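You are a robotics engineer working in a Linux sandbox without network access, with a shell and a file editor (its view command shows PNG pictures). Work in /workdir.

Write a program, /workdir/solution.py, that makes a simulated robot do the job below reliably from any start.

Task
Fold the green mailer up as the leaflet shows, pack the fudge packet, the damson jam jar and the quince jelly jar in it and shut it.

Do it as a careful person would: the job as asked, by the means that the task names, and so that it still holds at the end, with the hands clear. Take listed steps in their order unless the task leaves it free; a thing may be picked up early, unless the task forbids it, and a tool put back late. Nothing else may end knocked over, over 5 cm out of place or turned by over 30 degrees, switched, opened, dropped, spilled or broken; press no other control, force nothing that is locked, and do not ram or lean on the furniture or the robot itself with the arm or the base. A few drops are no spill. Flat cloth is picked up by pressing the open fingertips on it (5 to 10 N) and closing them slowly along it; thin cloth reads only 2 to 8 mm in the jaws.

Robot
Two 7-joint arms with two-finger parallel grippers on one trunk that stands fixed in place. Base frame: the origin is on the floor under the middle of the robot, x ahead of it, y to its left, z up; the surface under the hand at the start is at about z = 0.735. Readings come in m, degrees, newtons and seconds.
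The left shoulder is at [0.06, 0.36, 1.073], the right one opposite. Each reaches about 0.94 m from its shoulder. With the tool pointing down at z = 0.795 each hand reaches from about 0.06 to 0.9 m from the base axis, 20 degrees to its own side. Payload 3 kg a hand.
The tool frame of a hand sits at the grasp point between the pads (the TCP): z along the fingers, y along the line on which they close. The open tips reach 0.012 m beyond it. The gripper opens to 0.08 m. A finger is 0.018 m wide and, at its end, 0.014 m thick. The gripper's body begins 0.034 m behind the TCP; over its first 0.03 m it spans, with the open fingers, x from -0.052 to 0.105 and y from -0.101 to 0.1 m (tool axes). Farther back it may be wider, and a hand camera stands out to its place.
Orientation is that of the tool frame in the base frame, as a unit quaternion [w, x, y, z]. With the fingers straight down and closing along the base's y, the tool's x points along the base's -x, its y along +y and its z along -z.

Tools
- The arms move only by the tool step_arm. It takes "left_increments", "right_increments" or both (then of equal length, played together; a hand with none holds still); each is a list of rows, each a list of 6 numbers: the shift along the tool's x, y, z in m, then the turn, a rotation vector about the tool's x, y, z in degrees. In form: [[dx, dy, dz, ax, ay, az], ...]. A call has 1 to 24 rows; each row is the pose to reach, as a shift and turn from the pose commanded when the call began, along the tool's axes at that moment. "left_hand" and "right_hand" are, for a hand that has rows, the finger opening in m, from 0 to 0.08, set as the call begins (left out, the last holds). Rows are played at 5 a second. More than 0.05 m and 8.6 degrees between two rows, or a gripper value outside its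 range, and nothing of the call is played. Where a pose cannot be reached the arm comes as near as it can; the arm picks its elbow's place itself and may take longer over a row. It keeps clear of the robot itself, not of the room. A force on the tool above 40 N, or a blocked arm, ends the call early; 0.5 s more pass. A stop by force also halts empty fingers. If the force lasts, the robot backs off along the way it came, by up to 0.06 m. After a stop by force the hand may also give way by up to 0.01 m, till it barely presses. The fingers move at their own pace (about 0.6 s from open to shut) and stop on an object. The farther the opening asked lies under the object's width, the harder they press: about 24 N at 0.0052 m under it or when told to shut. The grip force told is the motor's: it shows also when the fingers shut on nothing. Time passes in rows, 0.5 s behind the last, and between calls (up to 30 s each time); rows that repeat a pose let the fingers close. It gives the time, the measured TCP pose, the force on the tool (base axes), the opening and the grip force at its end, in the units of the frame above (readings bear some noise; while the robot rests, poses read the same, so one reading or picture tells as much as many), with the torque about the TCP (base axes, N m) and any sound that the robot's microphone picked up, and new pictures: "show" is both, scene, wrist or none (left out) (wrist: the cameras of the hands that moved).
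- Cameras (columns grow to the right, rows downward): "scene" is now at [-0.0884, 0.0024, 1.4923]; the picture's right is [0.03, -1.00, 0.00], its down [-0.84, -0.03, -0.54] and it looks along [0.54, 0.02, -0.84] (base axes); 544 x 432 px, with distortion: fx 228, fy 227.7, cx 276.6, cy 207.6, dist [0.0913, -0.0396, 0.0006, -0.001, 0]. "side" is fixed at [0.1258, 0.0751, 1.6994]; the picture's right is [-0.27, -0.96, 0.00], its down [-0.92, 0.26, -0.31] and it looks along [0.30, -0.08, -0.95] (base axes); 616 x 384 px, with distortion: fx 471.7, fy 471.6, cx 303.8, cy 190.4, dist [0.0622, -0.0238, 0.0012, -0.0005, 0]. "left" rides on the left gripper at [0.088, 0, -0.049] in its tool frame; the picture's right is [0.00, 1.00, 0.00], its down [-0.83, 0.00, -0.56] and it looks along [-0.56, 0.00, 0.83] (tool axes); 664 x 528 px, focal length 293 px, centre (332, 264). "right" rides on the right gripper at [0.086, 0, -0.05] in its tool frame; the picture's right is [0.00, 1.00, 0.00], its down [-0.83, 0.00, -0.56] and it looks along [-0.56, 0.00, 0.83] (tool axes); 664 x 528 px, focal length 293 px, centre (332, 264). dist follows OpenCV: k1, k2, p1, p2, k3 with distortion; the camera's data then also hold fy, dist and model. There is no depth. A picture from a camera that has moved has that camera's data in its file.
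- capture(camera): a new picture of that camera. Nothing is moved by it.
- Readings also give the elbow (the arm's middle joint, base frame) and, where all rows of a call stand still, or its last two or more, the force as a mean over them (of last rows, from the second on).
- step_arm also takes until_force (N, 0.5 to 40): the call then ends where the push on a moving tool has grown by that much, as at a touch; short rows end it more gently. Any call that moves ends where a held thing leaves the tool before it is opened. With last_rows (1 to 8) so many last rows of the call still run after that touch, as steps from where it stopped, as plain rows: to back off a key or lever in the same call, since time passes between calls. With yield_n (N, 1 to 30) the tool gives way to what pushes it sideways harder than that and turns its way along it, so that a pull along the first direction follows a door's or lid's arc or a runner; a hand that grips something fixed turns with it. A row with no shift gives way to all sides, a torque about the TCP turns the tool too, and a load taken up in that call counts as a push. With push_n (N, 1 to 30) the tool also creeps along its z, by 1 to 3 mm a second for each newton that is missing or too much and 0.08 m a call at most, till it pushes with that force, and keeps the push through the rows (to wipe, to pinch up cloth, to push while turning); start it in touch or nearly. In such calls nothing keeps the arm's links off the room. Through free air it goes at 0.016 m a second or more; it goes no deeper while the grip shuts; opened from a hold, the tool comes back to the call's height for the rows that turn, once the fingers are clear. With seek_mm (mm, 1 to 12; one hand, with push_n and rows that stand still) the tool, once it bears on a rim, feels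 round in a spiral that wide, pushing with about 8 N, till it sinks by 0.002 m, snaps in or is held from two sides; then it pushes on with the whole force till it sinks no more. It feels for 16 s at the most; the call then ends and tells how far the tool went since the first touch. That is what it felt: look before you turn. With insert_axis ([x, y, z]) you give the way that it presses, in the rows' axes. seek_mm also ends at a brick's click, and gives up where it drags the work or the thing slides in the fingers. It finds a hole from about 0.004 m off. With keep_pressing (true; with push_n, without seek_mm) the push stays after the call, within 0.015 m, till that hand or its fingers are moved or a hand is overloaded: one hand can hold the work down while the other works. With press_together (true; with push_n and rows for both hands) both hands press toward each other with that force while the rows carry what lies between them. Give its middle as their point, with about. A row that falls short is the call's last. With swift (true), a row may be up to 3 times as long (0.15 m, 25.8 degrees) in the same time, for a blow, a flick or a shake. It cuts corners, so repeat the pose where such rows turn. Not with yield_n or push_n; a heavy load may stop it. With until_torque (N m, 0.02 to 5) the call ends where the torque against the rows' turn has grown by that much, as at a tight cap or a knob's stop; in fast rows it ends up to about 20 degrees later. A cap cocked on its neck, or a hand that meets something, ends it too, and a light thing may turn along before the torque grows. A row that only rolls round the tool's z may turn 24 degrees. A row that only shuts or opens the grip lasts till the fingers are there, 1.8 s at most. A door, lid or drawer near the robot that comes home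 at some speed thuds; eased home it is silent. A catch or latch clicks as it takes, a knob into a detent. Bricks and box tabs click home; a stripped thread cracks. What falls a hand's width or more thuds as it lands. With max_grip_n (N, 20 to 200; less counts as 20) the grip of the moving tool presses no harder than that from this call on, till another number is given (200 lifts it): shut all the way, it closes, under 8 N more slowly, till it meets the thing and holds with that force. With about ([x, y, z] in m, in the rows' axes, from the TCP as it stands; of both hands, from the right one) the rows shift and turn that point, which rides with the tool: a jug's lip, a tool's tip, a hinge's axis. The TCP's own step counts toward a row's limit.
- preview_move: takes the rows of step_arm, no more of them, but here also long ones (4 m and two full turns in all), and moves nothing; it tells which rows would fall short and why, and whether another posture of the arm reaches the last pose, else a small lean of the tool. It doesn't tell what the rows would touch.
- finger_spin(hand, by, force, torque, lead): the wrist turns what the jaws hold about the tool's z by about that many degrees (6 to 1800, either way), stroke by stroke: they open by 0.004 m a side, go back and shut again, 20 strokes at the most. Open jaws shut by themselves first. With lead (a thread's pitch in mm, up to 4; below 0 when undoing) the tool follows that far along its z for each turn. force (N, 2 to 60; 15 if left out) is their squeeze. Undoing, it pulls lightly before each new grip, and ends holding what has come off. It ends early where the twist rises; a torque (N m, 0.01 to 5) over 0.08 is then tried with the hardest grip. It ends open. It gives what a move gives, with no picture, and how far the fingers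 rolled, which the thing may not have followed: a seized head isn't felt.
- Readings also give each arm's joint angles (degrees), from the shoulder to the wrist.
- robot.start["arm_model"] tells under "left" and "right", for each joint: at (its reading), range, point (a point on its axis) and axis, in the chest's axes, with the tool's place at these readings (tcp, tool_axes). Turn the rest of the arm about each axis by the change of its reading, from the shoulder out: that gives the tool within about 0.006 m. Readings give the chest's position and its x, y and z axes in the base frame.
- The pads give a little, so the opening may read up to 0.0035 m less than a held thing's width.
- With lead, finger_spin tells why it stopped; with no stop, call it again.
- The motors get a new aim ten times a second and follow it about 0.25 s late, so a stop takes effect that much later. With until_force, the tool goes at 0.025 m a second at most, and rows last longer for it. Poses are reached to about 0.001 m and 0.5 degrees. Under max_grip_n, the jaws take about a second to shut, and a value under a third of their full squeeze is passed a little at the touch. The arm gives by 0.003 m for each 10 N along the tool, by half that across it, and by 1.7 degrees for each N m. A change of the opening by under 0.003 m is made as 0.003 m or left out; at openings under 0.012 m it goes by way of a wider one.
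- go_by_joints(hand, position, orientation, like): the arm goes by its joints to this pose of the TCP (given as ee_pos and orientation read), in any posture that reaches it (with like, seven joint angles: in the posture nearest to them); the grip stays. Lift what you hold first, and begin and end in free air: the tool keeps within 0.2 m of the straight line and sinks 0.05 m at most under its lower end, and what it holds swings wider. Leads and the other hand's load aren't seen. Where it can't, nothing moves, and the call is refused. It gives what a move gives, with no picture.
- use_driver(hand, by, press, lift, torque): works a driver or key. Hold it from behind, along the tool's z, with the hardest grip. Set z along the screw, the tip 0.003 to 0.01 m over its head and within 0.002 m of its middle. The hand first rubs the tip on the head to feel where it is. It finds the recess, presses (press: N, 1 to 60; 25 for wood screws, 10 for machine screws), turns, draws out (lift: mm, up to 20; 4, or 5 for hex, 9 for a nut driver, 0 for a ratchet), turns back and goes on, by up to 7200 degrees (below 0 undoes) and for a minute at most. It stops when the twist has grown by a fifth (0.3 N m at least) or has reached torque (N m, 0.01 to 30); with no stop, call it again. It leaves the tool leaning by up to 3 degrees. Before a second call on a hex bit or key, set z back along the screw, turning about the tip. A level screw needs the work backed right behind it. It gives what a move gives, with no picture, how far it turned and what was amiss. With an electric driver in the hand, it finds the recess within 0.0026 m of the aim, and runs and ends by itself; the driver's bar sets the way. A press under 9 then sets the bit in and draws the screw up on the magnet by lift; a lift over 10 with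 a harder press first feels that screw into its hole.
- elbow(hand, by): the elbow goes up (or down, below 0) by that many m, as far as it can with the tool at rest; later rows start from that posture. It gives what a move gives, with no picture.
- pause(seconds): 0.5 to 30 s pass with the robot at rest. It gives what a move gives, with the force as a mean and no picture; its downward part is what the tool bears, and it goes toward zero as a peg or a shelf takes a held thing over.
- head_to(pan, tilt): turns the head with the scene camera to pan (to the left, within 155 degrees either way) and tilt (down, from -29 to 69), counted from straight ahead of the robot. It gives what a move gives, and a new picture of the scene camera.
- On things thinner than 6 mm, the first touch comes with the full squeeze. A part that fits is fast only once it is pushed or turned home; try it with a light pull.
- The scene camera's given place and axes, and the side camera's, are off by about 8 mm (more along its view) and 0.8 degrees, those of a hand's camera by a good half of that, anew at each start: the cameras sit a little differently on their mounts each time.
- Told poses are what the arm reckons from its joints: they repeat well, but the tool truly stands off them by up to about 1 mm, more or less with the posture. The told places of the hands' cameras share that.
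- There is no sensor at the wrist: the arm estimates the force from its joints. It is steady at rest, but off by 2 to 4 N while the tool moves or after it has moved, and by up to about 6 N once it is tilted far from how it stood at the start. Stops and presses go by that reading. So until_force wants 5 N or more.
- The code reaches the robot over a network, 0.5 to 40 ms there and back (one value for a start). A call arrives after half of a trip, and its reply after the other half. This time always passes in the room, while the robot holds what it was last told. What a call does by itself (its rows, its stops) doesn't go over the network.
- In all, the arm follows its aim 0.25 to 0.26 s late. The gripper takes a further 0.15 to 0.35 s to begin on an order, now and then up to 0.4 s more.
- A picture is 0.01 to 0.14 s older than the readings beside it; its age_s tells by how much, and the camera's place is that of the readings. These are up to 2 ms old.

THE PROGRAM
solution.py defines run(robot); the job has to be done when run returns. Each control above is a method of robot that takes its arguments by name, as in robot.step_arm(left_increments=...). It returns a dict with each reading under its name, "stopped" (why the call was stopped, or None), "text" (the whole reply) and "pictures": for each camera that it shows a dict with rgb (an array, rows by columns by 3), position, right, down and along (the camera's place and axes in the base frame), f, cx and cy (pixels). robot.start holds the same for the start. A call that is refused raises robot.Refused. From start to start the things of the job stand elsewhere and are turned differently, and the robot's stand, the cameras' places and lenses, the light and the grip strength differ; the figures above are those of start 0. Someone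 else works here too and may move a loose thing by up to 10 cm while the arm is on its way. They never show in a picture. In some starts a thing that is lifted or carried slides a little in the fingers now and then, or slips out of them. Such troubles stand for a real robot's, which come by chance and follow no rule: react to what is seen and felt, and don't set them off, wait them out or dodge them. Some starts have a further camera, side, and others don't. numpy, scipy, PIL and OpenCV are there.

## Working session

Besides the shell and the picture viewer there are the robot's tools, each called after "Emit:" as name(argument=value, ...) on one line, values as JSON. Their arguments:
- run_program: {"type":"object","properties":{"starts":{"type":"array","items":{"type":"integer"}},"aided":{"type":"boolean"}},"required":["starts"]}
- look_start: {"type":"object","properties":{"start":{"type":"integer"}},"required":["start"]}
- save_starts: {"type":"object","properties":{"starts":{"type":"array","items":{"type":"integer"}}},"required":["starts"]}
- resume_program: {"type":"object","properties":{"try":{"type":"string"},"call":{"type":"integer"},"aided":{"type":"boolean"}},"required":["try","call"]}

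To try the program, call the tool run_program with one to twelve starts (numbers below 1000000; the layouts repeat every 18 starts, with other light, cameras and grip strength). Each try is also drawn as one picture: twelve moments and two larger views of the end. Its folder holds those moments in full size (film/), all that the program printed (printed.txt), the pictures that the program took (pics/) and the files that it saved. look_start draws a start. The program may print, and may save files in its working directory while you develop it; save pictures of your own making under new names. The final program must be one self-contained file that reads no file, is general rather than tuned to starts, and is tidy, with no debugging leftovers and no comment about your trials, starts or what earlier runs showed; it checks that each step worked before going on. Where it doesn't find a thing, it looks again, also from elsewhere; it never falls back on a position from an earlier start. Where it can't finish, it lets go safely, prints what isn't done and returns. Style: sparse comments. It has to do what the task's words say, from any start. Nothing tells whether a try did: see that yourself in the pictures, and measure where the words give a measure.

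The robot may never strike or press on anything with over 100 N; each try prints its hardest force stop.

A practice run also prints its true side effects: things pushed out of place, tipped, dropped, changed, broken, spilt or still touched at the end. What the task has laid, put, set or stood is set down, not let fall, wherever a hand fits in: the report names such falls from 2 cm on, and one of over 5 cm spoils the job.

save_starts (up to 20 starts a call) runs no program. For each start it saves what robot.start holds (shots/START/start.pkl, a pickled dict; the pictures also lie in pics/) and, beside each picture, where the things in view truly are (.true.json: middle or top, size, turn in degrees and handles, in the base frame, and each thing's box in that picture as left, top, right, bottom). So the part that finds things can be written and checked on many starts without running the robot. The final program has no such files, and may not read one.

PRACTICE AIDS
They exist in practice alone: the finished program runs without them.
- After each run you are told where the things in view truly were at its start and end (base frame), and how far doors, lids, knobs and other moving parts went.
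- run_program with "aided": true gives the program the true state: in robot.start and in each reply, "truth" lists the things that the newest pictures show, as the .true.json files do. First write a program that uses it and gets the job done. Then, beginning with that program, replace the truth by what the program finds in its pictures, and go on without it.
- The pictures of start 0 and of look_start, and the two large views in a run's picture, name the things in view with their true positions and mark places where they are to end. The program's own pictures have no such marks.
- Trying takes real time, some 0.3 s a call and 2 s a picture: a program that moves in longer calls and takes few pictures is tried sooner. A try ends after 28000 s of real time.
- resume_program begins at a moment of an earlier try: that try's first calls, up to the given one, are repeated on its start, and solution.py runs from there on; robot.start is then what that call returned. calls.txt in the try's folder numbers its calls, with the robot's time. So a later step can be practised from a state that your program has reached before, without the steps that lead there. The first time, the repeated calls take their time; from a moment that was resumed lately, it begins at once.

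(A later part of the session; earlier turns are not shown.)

Emit:
run_program(starts=[59,60,36,54,67,73,74,75,76,79], aided=true)

```text
start 59: the program ran to its end; ended at 958 s after 536 calls; force stops 1, the hardest at 40 N; side effects: none; picture: runs/170_start59/film.png
truly, at the start (base frame, m): green mailer middle [0.445, 0.077, 0.736], turned 137.0 degrees; fudge packet middle [0.32, -0.264, 0.744], turned 107.0 degrees; green mailer inside top [0.443, 0.074, 0.738], turned 137.0 degrees; damson jam jar middle [0.309, 0.464, 0.755], turned 128.0 degrees; quince jelly jar middle [0.446, 0.378, 0.755], turned -121.0 degrees; leaflet middle [0.779, 0.13, 0.868], turned -84.0 degrees; green mailer left front ear middle [0.579, 0.06, 0.736], turned to -0.0 degrees (shut 90.0, open 0.0); green mailer left wall top middle [0.56, -0.031, 0.736], turned to -0.0 degrees (shut 90.0, open 0.0); green mailer left inner wall middle [0.585, -0.054, 0.736], turned to -0.0 degrees (shut 90.0, open 0.0); green mailer left outer wall middle [0.535, -0.007, 0.736], turned to -0.0 degrees (shut 90.0, open 0.0); green mailer left back ear middle [0.471, -0.055, 0.736], turned to 0.0 degrees (shut 90.0, open 0.0); green mailer front wall middle [0.5, 0.136, 0.736], turned to 0.0 degrees (shut 90.0, open 0.0); green mailer back wall middle [0.39, 0.018, 0.736], turned to -0.0 degrees (shut 90.0, open 0.0); green mailer left lid wing middle [0.411, -0.109, 0.736], turned to 0.0 degrees (shut 90.0, open 0.0); green mailer right front ear middle [0.42, 0.209, 0.736], turned to -0.0 degrees (shut 90.0, open 0.0); green mailer lid middle [0.336, -0.039, 0.736], turned to -0.0 degrees (shut 90.0, open 0.0)
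truly, at the end (base frame, m): green mailer middle [0.461, 0.012, 0.736], turned 88.0 degrees; fudge packet middle [0.455, -0.029, 0.747], turned -180.0 degrees; green mailer inside top [0.457, 0.012, 0.738], turned 88.0 degrees; damson jam jar middle [0.478, 0.045, 0.758], turned 90.0 degrees; quince jelly jar middle [0.443, 0.014, 0.758], turned -169.0 degrees; green mailer right wall top middle [0.464, 0.1, 0.799], turned to 90.5 degrees (shut 90.0, open 0.0); green mailer left wall top middle [0.459, -0.076, 0.8], turned to 90.1 degrees (shut 90.0, open 0.0); green mailer right outer wall middle [0.464, 0.103, 0.768], turned to 89.6 degrees (shut 90.0, open 0.0); green mailer left outer wall middle [0.459, -0.079, 0.768], turned to 89.6 degrees (shut 90.0, open 0.0); green mailer right inner wall middle [0.464, 0.096, 0.769], turned to 88.8 degrees (shut 90.0, open 0.0); green mailer right lid wing middle [0.462, 0.09, 0.774], turned to 93.3 degrees (shut 90.0, open 0.0); green mailer right front ear middle [0.492, 0.099, 0.767], turned to 89.4 degrees (shut 90.0, open 0.0); green mailer left front ear middle [0.487, -0.076, 0.767], turned to 89.4 degrees (shut 90.0, open 0.0); green mailer right back ear middle [0.437, 0.1, 0.766], turned to 89.4 degrees (shut 90.0, open 0.0); green mailer left lid wing middle [0.457, -0.068, 0.774], turned to 89.0 degrees (shut 90.0, open 0.0); green mailer left inner wall middle [0.459, -0.072, 0.769], turned to 89.2 degrees (shut 90.0, open 0.0)
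truly, parts that move: green mailer left front ear turns from 90 (shut) to 0 (open) degrees: -0 at the start, -0 to 156.9 on the way, 89.4 at the end; green mailer left wall top turns from 90 (shut) to 0 (open) degrees: -0 at the start, -0.2 to 91 on the way, 90.1 at the end; green mailer left inner wall turns from 90 (shut) to 0 (open) degrees: -0 at the start, -0 to 119.7 on the way, 89.2 at the end; green mailer left outer wall turns from 90 (shut) to 0 (open) degrees: -0 at the start, -0.1 to 113.2 on the way, 89.6 at the end; green mailer left back ear turns from 90 (shut) to 0 (open) degrees: 0 at the start, 0 to 135.5 on the way, 89.4 at the end; green mailer front wall turns from 90 (shut) to 0 (open) degrees: 0 at the start, -13.9 to 105.2 on the way, 89.2 at the end; green mailer back wall turns from 90 (shut) to 0 (open) degrees: -0 at the start, -0 to 115.2 on the way, 91.2 at the end; green mailer left lid wing turns from 90 (shut) to 0 (open) degrees: 0 at the start, -0.5 to 155.6 on the way, 89 at the end
DONE

start 60: the program ran to its end; ended at 932 s after 530 calls; force stops 2, the hardest at 47 N; side effects: treat box lid is still touched; treat box right roll is still touched; picture: runs/170_start60/film.png
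truly, at the start (base frame, m): green mailer middle [0.438, 0.028, 0.736], turned -96.0 degrees; fudge packet middle [0.539, -0.376, 0.744], turned 52.0 degrees; green mailer inside top [0.442, 0.027, 0.738], turned -96.0 degrees; damson jam jar middle [0.504, 0.373, 0.755], turned 26.0 degrees; quince jelly jar middle [0.562, 0.22, 0.755], turned -138.0 degrees; green mailer right lid wing middle [0.587, -0.09, 0.736], turned to 0.0 degrees (shut 90.0, open 0.0); green mailer right back ear middle [0.506, -0.088, 0.736], turned to 0.0 degrees (shut 90.0, open 0.0); green mailer right wall top middle [0.423, -0.129, 0.736], turned to -0.0 degrees (shut 90.0, open 0.0); green mailer left inner wall middle [0.457, 0.218, 0.736], turned to -0.0 degrees (shut 90.0, open 0.0); green mailer right outer wall middle [0.426, -0.094, 0.736], turned to -0.0 degrees (shut 90.0, open 0.0); green mailer right inner wall middle [0.42, -0.163, 0.736], turned to -0.0 degrees (shut 90.0, open 0.0); green mailer lid middle [0.597, 0.012, 0.736], turned to -0.0 degrees (shut 90.0, open 0.0); green mailer left wall top middle [0.453, 0.184, 0.736], turned to -0.0 degrees (shut 90.0, open 0.0); green mailer back wall middle [0.519, 0.02, 0.736], turned to -0.0 degrees (shut 90.0, open 0.0); green mailer tuck flap middle [0.672, 0.005, 0.736], turned to -0.0 degrees (shut 90.0, open 0.0); green mailer left outer wall middle [0.45, 0.15, 0.736], turned to -0.0 degrees (shut 90.0, open 0.0)
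truly, at the end (base frame, m): green mailer middle [0.463, 0.004, 0.736], turned 85.0 degrees; fudge packet middle [0.46, -0.038, 0.747], turned 1.0 degrees; green mailer inside top [0.459, 0.004, 0.738], turned 85.0 degrees; damson jam jar middle [0.491, 0.035, 0.758], turned 2.0 degrees; quince jelly jar middle [0.445, 0.005, 0.758], turned -148.0 degrees; green mailer right wall top middle [0.47, 0.091, 0.8], turned to 90.2 degrees (shut 90.0, open 0.0); green mailer right lid wing middle [0.473, 0.081, 0.796], turned to 92.9 degrees (shut 90.0, open 0.0); green mailer tuck flap middle [0.506, 0.0, 0.807], turned to 104.5 degrees (shut 90.0, open 0.0); green mailer right outer wall middle [0.47, 0.094, 0.768], turned to 89.6 degrees (shut 90.0, open 0.0); green mailer lid middle [0.459, 0.004, 0.817], turned to 67.1 degrees (shut 90.0, open 0.0); green mailer right front ear middle [0.498, 0.089, 0.767], turned to 89.5 degrees (shut 90.0, open 0.0); green mailer right back ear middle [0.443, 0.093, 0.766], turned to 89.4 degrees (shut 90.0, open 0.0); green mailer front wall middle [0.512, 0.0, 0.768], turned to 88.1 degrees (shut 90.0, open 0.0); green mailer left lid wing middle [0.461, -0.075, 0.796], turned to 91.3 degrees (shut 90.0, open 0.0); green mailer back wall middle [0.414, 0.008, 0.768], turned to 91.2 degrees (shut 90.0, open 0.0); green mailer left wall top middle [0.456, -0.084, 0.799], turned to 91.0 degrees (shut 90.0, open 0.0)
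truly, parts that move: green mailer right lid wing turns from 90 (shut) to 0 (open) degrees: 0 at the start, 0 to 172 on the way, 92.9 at the end; green mailer right back ear turns from 90 (shut) to 0 (open) degrees: 0 at the start, 0 to 133.9 on the way, 89.4 at the end; green mailer right wall top turns from 90 (shut) to 0 (open) degrees: -0 at the start, -0 to 99.3 on the way, 90.2 at the end; green mailer left inner wall turns from 90 (shut) to 0 (open) degrees: -0 at the start, -0 to 119.4 on the way, 88.2 at the end; green mailer right outer wall turns from 90 (shut) to 0 (open) degrees: -0 at the start, -0.1 to 112.2 on the way, 89.6 at the end; green mailer right inner wall turns from 90 (shut) to 0 (open) degrees: -0 at the start, -0 to 110.6 on the way, 89.1 at the end; green mailer lid turns from 90 (shut) to 0 (open) degrees: -0 at the start, -1.5 to 67.1 on the way, 67.1 at the end; green mailer left wall top turns from 90 (shut) to 0 (open) degrees: -0 at the start, -0.1 to 91.9 on the way, 91 at the end
FAILED 530 Trouble('the arm met something') ['shut:1387', 'tuck:1357', 'go:224', 'move:218']

start 36: the program ran to its end; ended at 949 s after 518 calls; force stops 0; side effects: none; picture: runs/170_start36/film.png
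truly, at the start (base frame, m): green mailer middle [0.356, -0.044, 0.736], turned -61.0 degrees; fudge packet middle [0.535, -0.258, 0.744], turned -79.0 degrees; green mailer inside top [0.359, -0.042, 0.738], turned -61.0 degrees; damson jam jar middle [0.29, 0.311, 0.755], turned 96.0 degrees; quince jelly jar middle [0.527, 0.223, 0.755], turned 25.0 degrees; leaflet middle [0.75, -0.107, 0.868], turned -99.0 degrees; green mailer tuck flap middle [0.561, 0.071, 0.736], turned to -0.0 degrees (shut 90.0, open 0.0); green mailer left lid wing middle [0.445, 0.123, 0.736], turned to 0.0 degrees (shut 90.0, open 0.0); green mailer right inner wall middle [0.449, -0.211, 0.736], turned to -0.0 degrees (shut 90.0, open 0.0); green mailer right wall top middle [0.433, -0.181, 0.736], turned to -0.0 degrees (shut 90.0, open 0.0); green mailer lid middle [0.495, 0.034, 0.736], turned to -0.0 degrees (shut 90.0, open 0.0); green mailer right back ear middle [0.478, -0.1, 0.736], turned to 0.0 degrees (shut 90.0, open 0.0); green mailer right lid wing middle [0.545, -0.056, 0.736], turned to 0.0 degrees (shut 90.0, open 0.0); green mailer right outer wall middle [0.416, -0.151, 0.736], turned to -0.0 degrees (shut 90.0, open 0.0); green mailer left back ear middle [0.372, 0.09, 0.736], turned to 0.0 degrees (shut 90.0, open 0.0); green mailer back wall middle [0.426, -0.004, 0.736], turned to -0.0 degrees (shut 90.0, open 0.0)
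truly, at the end (base frame, m): green mailer middle [0.469, 0.012, 0.736], turned 86.0 degrees; fudge packet middle [0.467, -0.03, 0.747], turned -2.0 degrees; green mailer inside top [0.465, 0.012, 0.738], turned 86.0 degrees; damson jam jar middle [0.488, 0.043, 0.758], turned 57.0 degrees; quince jelly jar middle [0.452, 0.014, 0.758], turned 21.0 degrees; green mailer right wall top middle [0.475, 0.1, 0.799], turned to 90.5 degrees (shut 90.0, open 0.0); green mailer left wall top middle [0.462, -0.075, 0.8], turned to 88.3 degrees (shut 90.0, open 0.0); green mailer right outer wall middle [0.475, 0.103, 0.768], turned to 89.6 degrees (shut 90.0, open 0.0); green mailer left outer wall middle [0.462, -0.079, 0.768], turned to 89.6 degrees (shut 90.0, open 0.0); green mailer right back ear middle [0.448, 0.102, 0.766], turned to 89.4 degrees (shut 90.0, open 0.0); green mailer right inner wall middle [0.474, 0.096, 0.769], turned to 88.9 degrees (shut 90.0, open 0.0); green mailer right lid wing middle [0.472, 0.09, 0.774], turned to 94.3 degrees (shut 90.0, open 0.0); green mailer left front ear middle [0.49, -0.077, 0.767], turned to 89.4 degrees (shut 90.0, open 0.0); green mailer right front ear middle [0.503, 0.097, 0.767], turned to 89.8 degrees (shut 90.0, open 0.0); green mailer left inner wall middle [0.463, -0.071, 0.769], turned to 91.1 degrees (shut 90.0, open 0.0); green mailer left lid wing middle [0.461, -0.066, 0.774], turned to 91.8 degrees (shut 90.0, open 0.0)
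truly, parts that move: green mailer tuck flap turns from 90 (shut) to 0 (open) degrees: -0 at the start, -0.9 to 116.1 on the way, 88.1 at the end; green mailer left lid wing turns from 90 (shut) to 0 (open) degrees: 0 at the start, -1 to 155.6 on the way, 91.8 at the end; green mailer right inner wall turns from 90 (shut) to 0 (open) degrees: -0 at the start, -0 to 111.8 on the way, 88.9 at the end; green mailer right wall top turns from 90 (shut) to 0 (open) degrees: -0 at the start, -0.1 to 99.2 on the way, 90.5 at the end; green mailer lid turns from 90 (shut) to 0 (open) degrees: -0 at the start, -1.6 to 91.5 on the way, 91.5 at the end; green mailer right back ear turns from 90 (shut) to 0 (open) degrees: 0 at the start, 0 to 132.4 on the way, 89.4 at the end; green mailer right lid wing turns from 90 (shut) to 0 (open) degrees: 0 at the start, 0 to 172 on the way, 94.3 at the end; green mailer right outer wall turns from 90 (shut) to 0 (open) degrees: -0 at the start, -0 to 111.9 on the way, 89.6 at the end
DONE

start 54: the program ran to its end; ended at 939 s after 527 calls; force stops 0; side effects: none; picture: runs/170_start54/film.png
truly, at the start (base frame, m): green mailer middle [0.356, -0.044, 0.736], turned -61.0 degrees; fudge packet middle [0.535, -0.258, 0.744], turned -79.0 degrees; green mailer inside top [0.359, -0.042, 0.738], turned -61.0 degrees; damson jam jar middle [0.29, 0.311, 0.755], turned 96.0 degrees; quince jelly jar middle [0.527, 0.223, 0.755], turned 25.0 degrees; leaflet middle [0.75, -0.106, 0.868], turned -99.0 degrees; green mailer right inner wall middle [0.449, -0.211, 0.736], turned to -0.0 degrees (shut 90.0, open 0.0); green mailer right back ear middle [0.478, -0.1, 0.736], turned to 0.0 degrees (shut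 90.0, open 0.0); green mailer right lid wing middle [0.545, -0.055, 0.736], turned to 0.0 degrees (shut 90.0, open 0.0); green mailer right wall top middle [0.433, -0.181, 0.736], turned to -0.0 degrees (shut 90.0, open 0.0); green mailer right outer wall middle [0.416, -0.151, 0.736], turned to -0.0 degrees (shut 90.0, open 0.0); green mailer left lid wing middle [0.445, 0.123, 0.736], turned to 0.0 degrees (shut 90.0, open 0.0); green mailer right front ear middle [0.34, -0.177, 0.736], turned to -0.0 degrees (shut 90.0, open 0.0); green mailer back wall middle [0.426, -0.004, 0.736], turned to -0.0 degrees (shut 90.0, open 0.0); green mailer tuck flap middle [0.561, 0.071, 0.736], turned to -0.0 degrees (shut 90.0, open 0.0); green mailer lid middle [0.495, 0.034, 0.736], turned to -0.0 degrees (shut 90.0, open 0.0)
truly, at the end (base frame, m): green mailer middle [0.467, 0.012, 0.736], turned 87.0 degrees; fudge packet middle [0.464, -0.031, 0.747], turned 0.0 degrees; green mailer inside top [0.463, 0.012, 0.738], turned 87.0 degrees; damson jam jar middle [0.483, 0.043, 0.758], turned 57.0 degrees; quince jelly jar middle [0.45, 0.012, 0.758], turned 27.0 degrees; green mailer right wall top middle [0.471, 0.1, 0.8], turned to 90.1 degrees (shut 90.0, open 0.0); green mailer left wall top middle [0.463, -0.076, 0.8], turned to 88.6 degrees (shut 90.0, open 0.0); green mailer right outer wall middle [0.471, 0.103, 0.768], turned to 89.6 degrees (shut 90.0, open 0.0); green mailer left outer wall middle [0.463, -0.079, 0.768], turned to 89.6 degrees (shut 90.0, open 0.0); green mailer right inner wall middle [0.471, 0.096, 0.769], turned to 89.3 degrees (shut 90.0, open 0.0); green mailer right back ear middle [0.444, 0.101, 0.766], turned to 89.4 degrees (shut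 90.0, open 0.0); green mailer right lid wing middle [0.469, 0.09, 0.774], turned to 94.9 degrees (shut 90.0, open 0.0); green mailer right front ear middle [0.499, 0.098, 0.767], turned to 89.5 degrees (shut 90.0, open 0.0); green mailer left front ear middle [0.491, -0.077, 0.767], turned to 89.4 degrees (shut 90.0, open 0.0); green mailer left lid wing middle [0.462, -0.067, 0.774], turned to 90.6 degrees (shut 90.0, open 0.0); green mailer left inner wall middle [0.463, -0.072, 0.769], turned to 90.7 degrees (shut 90.0, open 0.0)
truly, parts that move: green mailer right inner wall turns from 90 (shut) to 0 (open) degrees: -0 at the start, -0 to 111.4 on the way, 89.3 at the end; green mailer right back ear turns from 90 (shut) to 0 (open) degrees: 0 at the start, 0 to 132.6 on the way, 89.4 at the end; green mailer right lid wing turns from 90 (shut) to 0 (open) degrees: 0 at the start, 0 to 172 on the way, 94.9 at the end; green mailer right wall top turns from 90 (shut) to 0 (open) degrees: -0 at the start, -0.2 to 99 on the way, 90.1 at the end; green mailer right outer wall turns from 90 (shut) to 0 (open) degrees: -0 at the start, -0 to 111.6 on the way, 89.6 at the end; green mailer left lid wing turns from 90 (shut) to 0 (open) degrees: 0 at the start, -0.3 to 154.1 on the way, 90.6 at the end; green mailer right front ear turns from 90 (shut) to 0 (open) degrees: -0 at the start, -0 to 154.8 on the way, 89.5 at the end; green mailer back wall turns from 90 (shut) to 0 (open) degrees: -0 at the start, -0 to 114.5 on the way, 91.2 at the end
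DONE

start 67: the program ran to its end; ended at 968 s after 535 calls; force stops 0; side effects: none; picture: runs/170_start67/film.png
truly, at the start (base frame, m): green mailer middle [0.506, -0.042, 0.736], turned 88.0 degrees; fudge packet middle [0.384, -0.267, 0.744], turned -131.0 degrees; green mailer inside top [0.502, -0.042, 0.738], turned 88.0 degrees; damson jam jar middle [0.414, 0.221, 0.755], turned -154.0 degrees; quince jelly jar middle [0.655, 0.285, 0.755], turned -75.0 degrees; green mailer left front ear middle [0.581, -0.154, 0.736], turned to -0.0 degrees (shut 90.0, open 0.0); green mailer left wall top middle [0.5, -0.2, 0.736], turned to -0.0 degrees (shut 90.0, open 0.0); green mailer left outer wall middle [0.501, -0.165, 0.736], turned to -0.0 degrees (shut 90.0, open 0.0); leaflet middle [0.789, -0.087, 0.868], turned -88.0 degrees; green mailer left inner wall middle [0.499, -0.234, 0.736], turned to -0.0 degrees (shut 90.0, open 0.0); green mailer front wall middle [0.586, -0.045, 0.736], turned to 0.0 degrees (shut 90.0, open 0.0); green mailer left back ear middle [0.423, -0.148, 0.736], turned to 0.0 degrees (shut 90.0, open 0.0); green mailer right inner wall middle [0.513, 0.149, 0.736], turned to -0.0 degrees (shut 90.0, open 0.0); green mailer right wall top middle [0.512, 0.115, 0.736], turned to -0.0 degrees (shut 90.0, open 0.0); green mailer back wall middle [0.425, -0.04, 0.736], turned to -0.0 degrees (shut 90.0, open 0.0); green mailer left lid wing middle [0.343, -0.139, 0.736], turned to 0.0 degrees (shut 90.0, open 0.0)
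truly, at the end (base frame, m): green mailer middle [0.459, 0.011, 0.736], turned 90.0 degrees; fudge packet middle [0.46, -0.033, 0.747], turned -179.0 degrees; green mailer inside top [0.455, 0.011, 0.738], turned 90.0 degrees; damson jam jar middle [0.444, 0.01, 0.758], turned -161.0 degrees; quince jelly jar middle [0.476, 0.042, 0.758], turned -109.0 degrees; green mailer right wall top middle [0.459, 0.099, 0.8], turned to 90.3 degrees (shut 90.0, open 0.0); green mailer left wall top middle [0.459, -0.076, 0.8], turned to 89.2 degrees (shut 90.0, open 0.0); green mailer right outer wall middle [0.459, 0.102, 0.768], turned to 89.6 degrees (shut 90.0, open 0.0); green mailer left outer wall middle [0.459, -0.08, 0.768], turned to 89.6 degrees (shut 90.0, open 0.0); green mailer right front ear middle [0.487, 0.099, 0.767], turned to 89.4 degrees (shut 90.0, open 0.0); green mailer right inner wall middle [0.459, 0.095, 0.769], turned to 89.1 degrees (shut 90.0, open 0.0); green mailer right lid wing middle [0.458, 0.089, 0.774], turned to 94.6 degrees (shut 90.0, open 0.0); green mailer left front ear middle [0.487, -0.076, 0.767], turned to 89.4 degrees (shut 90.0, open 0.0); green mailer right back ear middle [0.432, 0.099, 0.766], turned to 89.4 degrees (shut 90.0, open 0.0); green mailer left lid wing middle [0.458, -0.067, 0.774], turned to 91.8 degrees (shut 90.0, open 0.0); green mailer left inner wall middle [0.459, -0.073, 0.769], turned to 90.1 degrees (shut 90.0, open 0.0)
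truly, parts that move: green mailer left front ear turns from 90 (shut) to 0 (open) degrees: -0 at the start, -0 to 156.5 on the way, 89.4 at the end; green mailer left wall top turns from 90 (shut) to 0 (open) degrees: -0 at the start, -0 to 89.6 on the way, 89.2 at the end; green mailer left outer wall turns from 90 (shut) to 0 (open) degrees: -0 at the start, -0.7 to 112.8 on the way, 89.6 at the end; green mailer left inner wall turns from 90 (shut) to 0 (open) degrees: -0 at the start, -0 to 119.6 on the way, 90.1 at the end; green mailer front wall turns from 90 (shut) to 0 (open) degrees: 0 at the start, -13.3 to 104.3 on the way, 89.2 at the end; green mailer left back ear turns from 90 (shut) to 0 (open) degrees: 0 at the start, 0 to 133.7 on the way, 89.4 at the end; green mailer right inner wall turns from 90 (shut) to 0 (open) degrees: -0 at the start, -0 to 112.2 on the way, 89.1 at the end; green mailer right wall top turns from 90 (shut) to 0 (open) degrees: -0 at the start, -0 to 99.2 on the way, 90.3 at the end
DONE

start 73: the program ran to its end; ended at 911 s after 500 calls; force stops 0; side effects: none; picture: runs/170_start73/film.png
truly, at the start (base frame, m): green mailer middle [0.423, 0.028, 0.736], turned -27.0 degrees; fudge packet middle [0.382, -0.292, 0.744], turned 75.0 degrees; green mailer inside top [0.425, 0.032, 0.738], turned -27.0 degrees; damson jam jar middle [0.384, 0.289, 0.755], turned 81.0 degrees; quince jelly jar middle [0.621, 0.231, 0.755], turned 76.0 degrees; green mailer tuck flap middle [0.529, 0.238, 0.737], turned to -0.0 degrees (shut 90.0, open 0.0); green mailer right inner wall middle [0.594, -0.058, 0.736], turned to -0.0 degrees (shut 90.0, open 0.0); green mailer right wall top middle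 [0.564, -0.043, 0.736], turned to -0.0 degrees (shut 90.0, open 0.0); leaflet middle [0.771, 0.111, 0.868], turned -94.0 degrees; green mailer right outer wall middle [0.533, -0.027, 0.736], turned to -0.0 degrees (shut 90.0, open 0.0); green mailer right front ear middle [0.485, -0.091, 0.736], turned to -0.0 degrees (shut 90.0, open 0.0); green mailer lid middle [0.495, 0.17, 0.737], turned to 0.0 degrees (shut 90.0, open 0.0); green mailer right lid wing middle [0.586, 0.124, 0.737], turned to 0.0 degrees (shut 90.0, open 0.0); green mailer right back ear middle [0.556, 0.05, 0.736], turned to -0.0 degrees (shut 90.0, open 0.0); jute twine ball middle [0.825, 0.46, 0.765], turned -90.0 degrees; green mailer left lid wing middle [0.404, 0.216, 0.737], turned to -0.0 degrees (shut 90.0, open 0.0)
truly, at the end (base frame, m): green mailer middle [0.47, 0.007, 0.736], turned 84.0 degrees; fudge packet middle [0.466, -0.035, 0.747], turned -3.0 degrees; green mailer inside top [0.466, 0.008, 0.738], turned 84.0 degrees; damson jam jar middle [0.489, 0.038, 0.758], turned 37.0 degrees; quince jelly jar middle [0.453, 0.008, 0.758], turned 68.0 degrees; green mailer left wall top middle [0.461, -0.08, 0.8], turned to 88.4 degrees (shut 90.0, open 0.0); green mailer right wall top middle [0.479, 0.095, 0.8], turned to 89.9 degrees (shut 90.0, open 0.0); green mailer left outer wall middle [0.461, -0.083, 0.768], turned to 89.6 degrees (shut 90.0, open 0.0); green mailer left front ear middle [0.489, -0.083, 0.767], turned to 89.4 degrees (shut 90.0, open 0.0); green mailer right outer wall middle [0.479, 0.098, 0.768], turned to 89.6 degrees (shut 90.0, open 0.0); green mailer left lid wing middle [0.461, -0.071, 0.774], turned to 91.8 degrees (shut 90.0, open 0.0); green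 mailer left inner wall middle [0.462, -0.076, 0.769], turned to 90.9 degrees (shut 90.0, open 0.0); green mailer right back ear middle [0.452, 0.097, 0.766], turned to 89.4 degrees (shut 90.0, open 0.0); green mailer right inner wall middle [0.478, 0.091, 0.769], turned to 89.4 degrees (shut 90.0, open 0.0); green mailer right lid wing middle [0.476, 0.085, 0.774], turned to 94.2 degrees (shut 90.0, open 0.0); green mailer left back ear middle [0.435, -0.077, 0.766], turned to 89.4 degrees (shut 90.0, open 0.0)
truly, parts that move: green mailer tuck flap turns from 90 (shut) to 0 (open) degrees: -0 at the start, -0.9 to 114.9 on the way, 88.1 at the end; green mailer right inner wall turns from 90 (shut) to 0 (open) degrees: -0 at the start, -0 to 110.8 on the way, 89.4 at the end; green mailer right wall top turns from 90 (shut) to 0 (open) degrees: -0 at the start, -0.2 to 99.2 on the way, 89.9 at the end; green mailer right outer wall turns from 90 (shut) to 0 (open) degrees: -0 at the start, -0 to 112 on the way, 89.6 at the end; green mailer right front ear turns from 90 (shut) to 0 (open) degrees: -0 at the start, -0 to 156.2 on the way, 89.4 at the end; green mailer lid turns from 90 (shut) to 0 (open) degrees: 0 at the start, -1.7 to 91.5 on the way, 91.5 at the end; green mailer right lid wing turns from 90 (shut) to 0 (open) degrees: 0 at the start, 0 to 172 on the way, 94.2 at the end; green mailer right back ear turns from 90 (shut) to 0 (open) degrees: -0 at the start, -0 to 132.9 on the way, 89.4 at the end
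DONE

start 74: the program ran to its end; ended at 961 s after 534 calls; force stops 0; side effects: none; picture: runs/170_start74/film.png
truly, at the start (base frame, m): green mailer middle [0.464, -0.002, 0.736], turned -85.0 degrees; fudge packet middle [0.623, -0.192, 0.744], turned -12.0 degrees; green mailer inside top [0.468, -0.002, 0.738], turned -85.0 degrees; damson jam jar middle [0.587, 0.189, 0.755], turned -38.0 degrees; quince jelly jar middle [0.36, 0.197, 0.755], turned 64.0 degrees; green mailer right back ear middle [0.553, -0.104, 0.736], turned to 0.0 degrees (shut 90.0, open 0.0); green mailer right outer wall middle [0.475, -0.124, 0.736], turned to -0.0 degrees (shut 90.0, open 0.0); green mailer right wall top middle [0.478, -0.159, 0.736], turned to -0.0 degrees (shut 90.0, open 0.0); green mailer right inner wall middle [0.481, -0.193, 0.736], turned to -0.0 degrees (shut 90.0, open 0.0); green mailer right lid wing middle [0.632, -0.091, 0.736], turned to 0.0 degrees (shut 90.0, open 0.0); green mailer right front ear middle [0.395, -0.118, 0.736], turned to -0.0 degrees (shut 90.0, open 0.0); green mailer back wall middle [0.545, 0.005, 0.736], turned to -0.0 degrees (shut 90.0, open 0.0); green mailer lid middle [0.623, 0.012, 0.736], turned to -0.0 degrees (shut 90.0, open 0.0); green mailer front wall middle [0.384, -0.009, 0.736], turned to 0.0 degrees (shut 90.0, open 0.0); green mailer left inner wall middle [0.448, 0.188, 0.736], turned to -0.0 degrees (shut 90.0, open 0.0); green mailer left wall top middle [0.451, 0.154, 0.736], turned to -0.0 degrees (shut 90.0, open 0.0)
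truly, at the end (base frame, m): green mailer middle [0.463, 0.01, 0.736], turned 87.0 degrees; fudge packet middle [0.457, -0.034, 0.747], turned 0.0 degrees; green mailer inside top [0.459, 0.011, 0.738], turned 87.0 degrees; damson jam jar middle [0.446, 0.009, 0.758], turned -42.0 degrees; quince jelly jar middle [0.48, 0.042, 0.758], turned 25.0 degrees; green mailer right wall top middle [0.468, 0.098, 0.8], turned to 90.1 degrees (shut 90.0, open 0.0); green mailer left wall top middle [0.459, -0.077, 0.8], turned to 88.7 degrees (shut 90.0, open 0.0); green mailer right outer wall middle [0.468, 0.101, 0.768], turned to 89.6 degrees (shut 90.0, open 0.0); green mailer left outer wall middle [0.459, -0.081, 0.768], turned to 89.6 degrees (shut 90.0, open 0.0); green mailer left front ear middle [0.487, -0.079, 0.767], turned to 89.4 degrees (shut 90.0, open 0.0); green mailer right inner wall middle [0.468, 0.094, 0.769], turned to 89.2 degrees (shut 90.0, open 0.0); green mailer right lid wing middle [0.466, 0.088, 0.774], turned to 94.1 degrees (shut 90.0, open 0.0); green mailer right back ear middle [0.441, 0.099, 0.766], turned to 89.4 degrees (shut 90.0, open 0.0); green mailer left lid wing middle [0.458, -0.069, 0.774], turned to 91.1 degrees (shut 90.0, open 0.0); green mailer left inner wall middle [0.459, -0.073, 0.769], turned to 90.6 degrees (shut 90.0, open 0.0); green mailer right front ear middle [0.496, 0.096, 0.767], turned to 89.8 degrees (shut 90.0, open 0.0)
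truly, parts that move: green mailer right back ear turns from 90 (shut) to 0 (open) degrees: 0 at the start, 0 to 133.1 on the way, 89.4 at the end; green mailer right outer wall turns from 90 (shut) to 0 (open) degrees: -0 at the start, -0 to 111.9 on the way, 89.6 at the end; green mailer right wall top turns from 90 (shut) to 0 (open) degrees: -0 at the start, -0.2 to 99.2 on the way, 90.1 at the end; green mailer right inner wall turns from 90 (shut) to 0 (open) degrees: -0 at the start, -0 to 112.9 on the way, 89.2 at the end; green mailer right lid wing turns from 90 (shut) to 0 (open) degrees: 0 at the start, 0 to 172 on the way, 94.1 at the end; green mailer right front ear turns from 90 (shut) to 0 (open) degrees: -0 at the start, -0 to 155 on the way, 89.8 at the end; green mailer back wall turns from 90 (shut) to 0 (open) degrees: -0 at the start, -0 to 115.6 on the way, 91.2 at the end; green mailer lid turns from 90 (shut) to 0 (open) degrees: -0 at the start, -2 to 91.5 on the way, 91.5 at the end
DONE

start 75: the program ran to its end; ended at 1010 s after 559 calls; force stops 0; side effects: none; picture: runs/170_start75/film.png
truly, at the start (base frame, m): green mailer middle [0.577, 0.192, 0.736], turned -150.0 degrees; fudge packet middle [0.508, -0.2, 0.744], turned -143.0 degrees; green mailer inside top [0.579, 0.188, 0.738], turned -150.0 degrees; damson jam jar middle [0.594, 0.442, 0.755], turned 93.0 degrees; quince jelly jar middle [0.45, 0.423, 0.755], turned 147.0 degrees; green mailer right lid wing middle [0.569, 0.003, 0.736], turned to 0.0 degrees (shut 90.0, open 0.0); green mailer right back ear middle [0.523, 0.069, 0.736], turned to 0.0 degrees (shut 90.0, open 0.0); green mailer lid middle [0.657, 0.054, 0.736], turned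 to -0.0 degrees (shut 90.0, open 0.0); green mailer back wall middle [0.618, 0.122, 0.736], turned to -0.0 degrees (shut 90.0, open 0.0); green mailer right outer wall middle [0.471, 0.13, 0.736], turned to -0.0 degrees (shut 90.0, open 0.0); green mailer front wall middle [0.536, 0.261, 0.736], turned to 0.0 degrees (shut 90.0, open 0.0); green mailer right wall top middle [0.441, 0.112, 0.736], turned to -0.0 degrees (shut 90.0, open 0.0); green mailer right inner wall middle [0.412, 0.095, 0.736], turned to -0.0 degrees (shut 90.0, open 0.0); green mailer tuck flap middle [0.695, -0.011, 0.736], turned to -0.0 degrees (shut 90.0, open 0.0); green mailer right front ear middle [0.443, 0.205, 0.736], turned to -0.0 degrees (shut 90.0, open 0.0); green mailer left front ear middle [0.631, 0.315, 0.736], turned to -0.0 degrees (shut 90.0, open 0.0)
truly, at the end (base frame, m): green mailer middle [0.468, 0.007, 0.736], turned 82.0 degrees; green mailer inside top [0.464, 0.008, 0.738], turned 82.0 degrees; damson jam jar middle [0.451, 0.008, 0.758], turned 41.0 degrees; green mailer left wall top middle [0.456, -0.08, 0.799], turned to 92.6 degrees (shut 90.0, open 0.0); green mailer right wall top middle [0.481, 0.094, 0.799], turned to 90.5 degrees (shut 90.0, open 0.0); green mailer left outer wall middle [0.455, -0.083, 0.768], turned to 89.6 degrees (shut 90.0, open 0.0); green mailer left front ear middle [0.484, -0.083, 0.767], turned to 89.4 degrees (shut 90.0, open 0.0); green mailer right outer wall middle [0.481, 0.097, 0.768], turned to 89.6 degrees (shut 90.0, open 0.0); green mailer left lid wing middle [0.455, -0.071, 0.774], turned to 90.6 degrees (shut 90.0, open 0.0); green mailer left inner wall middle [0.456, -0.076, 0.769], turned to 86.7 degrees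 (shut 90.0, open 0.0); green mailer right back ear middle [0.454, 0.098, 0.766], turned to 89.4 degrees (shut 90.0, open 0.0); green mailer right inner wall middle [0.48, 0.09, 0.769], turned to 88.9 degrees (shut 90.0, open 0.0); green mailer right lid wing middle [0.477, 0.084, 0.774], turned to 94.2 degrees (shut 90.0, open 0.0); green mailer left back ear middle [0.429, -0.076, 0.766], turned to 89.4 degrees (shut 90.0, open 0.0); green mailer right front ear middle [0.508, 0.09, 0.767], turned to 89.4 degrees (shut 90.0, open 0.0); green mailer lid middle [0.468, 0.007, 0.797], turned to 91.5 degrees (shut 90.0, open 0.0)
truly, parts that move: green mailer right lid wing turns from 90 (shut) to 0 (open) degrees: 0 at the start, 0 to 172 on the way, 94.2 at the end; green mailer right back ear turns from 90 (shut) to 0 (open) degrees: 0 at the start, 0 to 133.5 on the way, 89.4 at the end; green mailer lid turns from 90 (shut) to 0 (open) degrees: -0 at the start, -1.8 to 91.5 on the way, 91.5 at the end; green mailer back wall turns from 90 (shut) to 0 (open) degrees: -0 at the start, -0 to 114.7 on the way, 91.2 at the end; green mailer right outer wall turns from 90 (shut) to 0 (open) degrees: -0 at the start, -0 to 112.3 on the way, 89.6 at the end; green mailer front wall turns from 90 (shut) to 0 (open) degrees: 0 at the start, -13.2 to 104.9 on the way, 89.2 at the end; green mailer right wall top turns from 90 (shut) to 0 (open) degrees: -0 at the start, -0 to 99 on the way, 90.5 at the end; green mailer right inner wall turns from 90 (shut) to 0 (open) degrees: -0 at the start, -0 to 112 on the way, 88.9 at the end
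DONE

start 76: the program ran to its end; ended at 929 s after 508 calls; force stops 0; side effects: none; picture: runs/170_start76/film.png
truly, at the start (base frame, m): green mailer middle [0.458, 0.042, 0.736], turned 40.0 degrees; fudge packet middle [0.344, -0.242, 0.744], turned 117.0 degrees; green mailer inside top [0.455, 0.046, 0.738], turned 40.0 degrees; damson jam jar middle [0.414, 0.286, 0.755], turned -87.0 degrees; quince jelly jar middle [0.563, 0.285, 0.755], turned -8.0 degrees; green mailer right lid wing middle [0.435, 0.23, 0.736], turned to 0.0 degrees (shut 90.0, open 0.0); green mailer right back ear middle [0.491, 0.173, 0.736], turned to 0.0 degrees (shut 90.0, open 0.0); green mailer right inner wall middle [0.605, 0.164, 0.736], turned to -0.0 degrees (shut 90.0, open 0.0); green mailer right wall top middle [0.579, 0.143, 0.736], turned to -0.0 degrees (shut 90.0, open 0.0); green mailer right outer wall middle [0.552, 0.121, 0.736], turned to -0.0 degrees (shut 90.0, open 0.0); green mailer lid middle [0.356, 0.165, 0.736], turned to -0.0 degrees (shut 90.0, open 0.0); green mailer tuck flap middle [0.308, 0.223, 0.736], turned to -0.0 degrees (shut 90.0, open 0.0); green mailer front wall middle [0.509, -0.019, 0.736], turned to 0.0 degrees (shut 90.0, open 0.0); green mailer back wall middle [0.406, 0.105, 0.736], turned to -0.0 degrees (shut 90.0, open 0.0); green mailer left front ear middle [0.424, -0.088, 0.736], turned to -0.0 degrees (shut 90.0, open 0.0); green mailer right front ear middle [0.592, 0.051, 0.736], turned to -0.0 degrees (shut 90.0, open 0.0)
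truly, at the end (base frame, m): green mailer middle [0.468, 0.015, 0.736], turned 85.0 degrees; fudge packet middle [0.464, -0.027, 0.747], turned 178.0 degrees; green mailer inside top [0.464, 0.015, 0.738], turned 85.0 degrees; damson jam jar middle [0.484, 0.046, 0.758], turned -130.0 degrees; quince jelly jar middle [0.448, 0.016, 0.758], turned -14.0 degrees; green mailer right wall top middle [0.475, 0.102, 0.8], turned to 90.4 degrees (shut 90.0, open 0.0); green mailer left wall top middle [0.46, -0.073, 0.8], turned to 88.6 degrees (shut 90.0, open 0.0); green mailer right outer wall middle [0.476, 0.105, 0.768], turned to 89.6 degrees (shut 90.0, open 0.0); green mailer right back ear middle [0.449, 0.104, 0.766], turned to 89.4 degrees (shut 90.0, open 0.0); green mailer right inner wall middle [0.475, 0.098, 0.769], turned to 88.9 degrees (shut 90.0, open 0.0); green mailer right lid wing middle [0.473, 0.092, 0.774], turned to 95.1 degrees (shut 90.0, open 0.0); green mailer left outer wall middle [0.459, -0.076, 0.768], turned to 89.6 degrees (shut 90.0, open 0.0); green mailer right front ear middle [0.503, 0.099, 0.767], turned to 89.8 degrees (shut 90.0, open 0.0); green mailer left front ear middle [0.488, -0.075, 0.767], turned to 89.4 degrees (shut 90.0, open 0.0); green mailer left inner wall middle [0.46, -0.069, 0.769], turned to 90.7 degrees (shut 90.0, open 0.0); green mailer left lid wing middle [0.459, -0.064, 0.774], turned to 91.8 degrees (shut 90.0, open 0.0)
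truly, parts that move: green mailer right lid wing turns from 90 (shut) to 0 (open) degrees: 0 at the start, 0 to 172 on the way, 95.1 at the end; green mailer right back ear turns from 90 (shut) to 0 (open) degrees: 0 at the start, 0 to 134.6 on the way, 89.4 at the end; green mailer right inner wall turns from 90 (shut) to 0 (open) degrees: -0 at the start, -0 to 111 on the way, 88.9 at the end; green mailer right wall top turns from 90 (shut) to 0 (open) degrees: -0 at the start, -0.2 to 99.2 on the way, 90.4 at the end; green mailer right outer wall turns from 90 (shut) to 0 (open) degrees: -0 at the start, -0 to 112.9 on the way, 89.6 at the end; green mailer lid turns from 90 (shut) to 0 (open) degrees: -0 at the start, -1.8 to 91.5 on the way, 91.5 at the end; green mailer tuck flap turns from 90 (shut) to 0 (open) degrees: -0 at the start, -0.8 to 117.2 on the way, 88.1 at the end; green mailer front wall turns from 90 (shut) to 0 (open) degrees: 0 at the start, -14.1 to 105.6 on the way, 89.2 at the end
DONE

start 79: the program ran to its end; ended at 902 s after 499 calls; force stops 0; side effects: none; picture: runs/170_start79/film.png
truly, at the start (base frame, m): green mailer middle [0.478, 0.078, 0.736], turned -85.0 degrees; fudge packet middle [0.514, -0.33, 0.744], turned -1.0 degrees; green mailer inside top [0.482, 0.078, 0.738], turned -85.0 degrees; damson jam jar middle [0.39, 0.253, 0.755], turned -52.0 degrees; quince jelly jar middle [0.541, 0.462, 0.755], turned -59.0 degrees; green mailer left inner wall middle [0.463, 0.268, 0.736], turned to -0.0 degrees (shut 90.0, open 0.0); green mailer right lid wing middle [0.645, -0.012, 0.736], turned to 0.0 degrees (shut 90.0, open 0.0); green mailer right back ear middle [0.566, -0.024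, 0.736], turned to 0.0 degrees (shut 90.0, open 0.0); green mailer left back ear middle [0.548, 0.192, 0.736], turned to 0.0 degrees (shut 90.0, open 0.0); green mailer left lid wing middle [0.629, 0.192, 0.736], turned to 0.0 degrees (shut 90.0, open 0.0); green mailer left wall top middle [0.466, 0.234, 0.736], turned to -0.0 degrees (shut 90.0, open 0.0); green mailer right inner wall middle [0.494, -0.113, 0.736], turned to -0.0 degrees (shut 90.0, open 0.0); green mailer right wall top middle [0.491, -0.079, 0.736], turned to -0.0 degrees (shut 90.0, open 0.0); green mailer left outer wall middle [0.468, 0.2, 0.736], turned to -0.0 degrees (shut 90.0, open 0.0); green mailer right outer wall middle [0.488, -0.044, 0.736], turned to -0.0 degrees (shut 90.0, open 0.0); green mailer lid middle [0.637, 0.09, 0.736], turned to -0.0 degrees (shut 90.0, open 0.0)
truly, at the end (base frame, m): green mailer middle [0.469, 0.013, 0.736], turned 85.0 degrees; fudge packet middle [0.467, -0.03, 0.747], turned -3.0 degrees; green mailer inside top [0.465, 0.013, 0.738], turned 85.0 degrees; damson jam jar middle [0.487, 0.044, 0.758], turned -96.0 degrees; quince jelly jar middle [0.451, 0.014, 0.758], turned -67.0 degrees; green mailer right wall top middle [0.478, 0.1, 0.799], turned to 90.5 degrees (shut 90.0, open 0.0); green mailer left wall top middle [0.461, -0.074, 0.8], turned to 89.0 degrees (shut 90.0, open 0.0); green mailer right outer wall middle [0.478, 0.104, 0.768], turned to 89.6 degrees (shut 90.0, open 0.0); green mailer right back ear middle [0.451, 0.103, 0.766], turned to 89.4 degrees (shut 90.0, open 0.0); green mailer right inner wall middle [0.477, 0.096, 0.769], turned to 88.9 degrees (shut 90.0, open 0.0); green mailer left outer wall middle [0.461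, -0.078, 0.768], turned to 89.6 degrees (shut 90.0, open 0.0); green mailer right lid wing middle [0.475, 0.09, 0.774], turned to 94.8 degrees (shut 90.0, open 0.0); green mailer left front ear middle [0.489, -0.077, 0.767], turned to 89.4 degrees (shut 90.0, open 0.0); green mailer right front ear middle [0.505, 0.098, 0.767], turned to 89.4 degrees (shut 90.0, open 0.0); green mailer left lid wing middle [0.46, -0.066, 0.774], turned to 90.4 degrees (shut 90.0, open 0.0); green mailer left inner wall middle [0.462, -0.071, 0.769], turned to 90.4 degrees (shut 90.0, open 0.0)
truly, parts that move: green mailer left inner wall turns from 90 (shut) to 0 (open) degrees: -0 at the start, -0 to 119 on the way, 90.4 at the end; green mailer right lid wing turns from 90 (shut) to 0 (open) degrees: 0 at the start, 0 to 172 on the way, 94.8 at the end; green mailer right back ear turns from 90 (shut) to 0 (open) degrees: 0 at the start, 0 to 133.6 on the way, 89.4 at the end; green mailer left back ear turns from 90 (shut) to 0 (open) degrees: 0 at the start, 0 to 134.5 on the way, 89.4 at the end; green mailer left lid wing turns from 90 (shut) to 0 (open) degrees: 0 at the start, -0.9 to 152.8 on the way, 90.4 at the end; green mailer left wall top turns from 90 (shut) to 0 (open) degrees: -0 at the start, -0 to 90.1 on the way, 89 at the end; green mailer right inner wall turns from 90 (shut) to 0 (open) degrees: -0 at the start, -0 to 110.3 on the way, 88.9 at the end; green mailer right wall top turns from 90 (shut) to 0 (open) degrees: -0 at the start, -0.2 to 99 on the way, 90.5 at the end
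DONE
```

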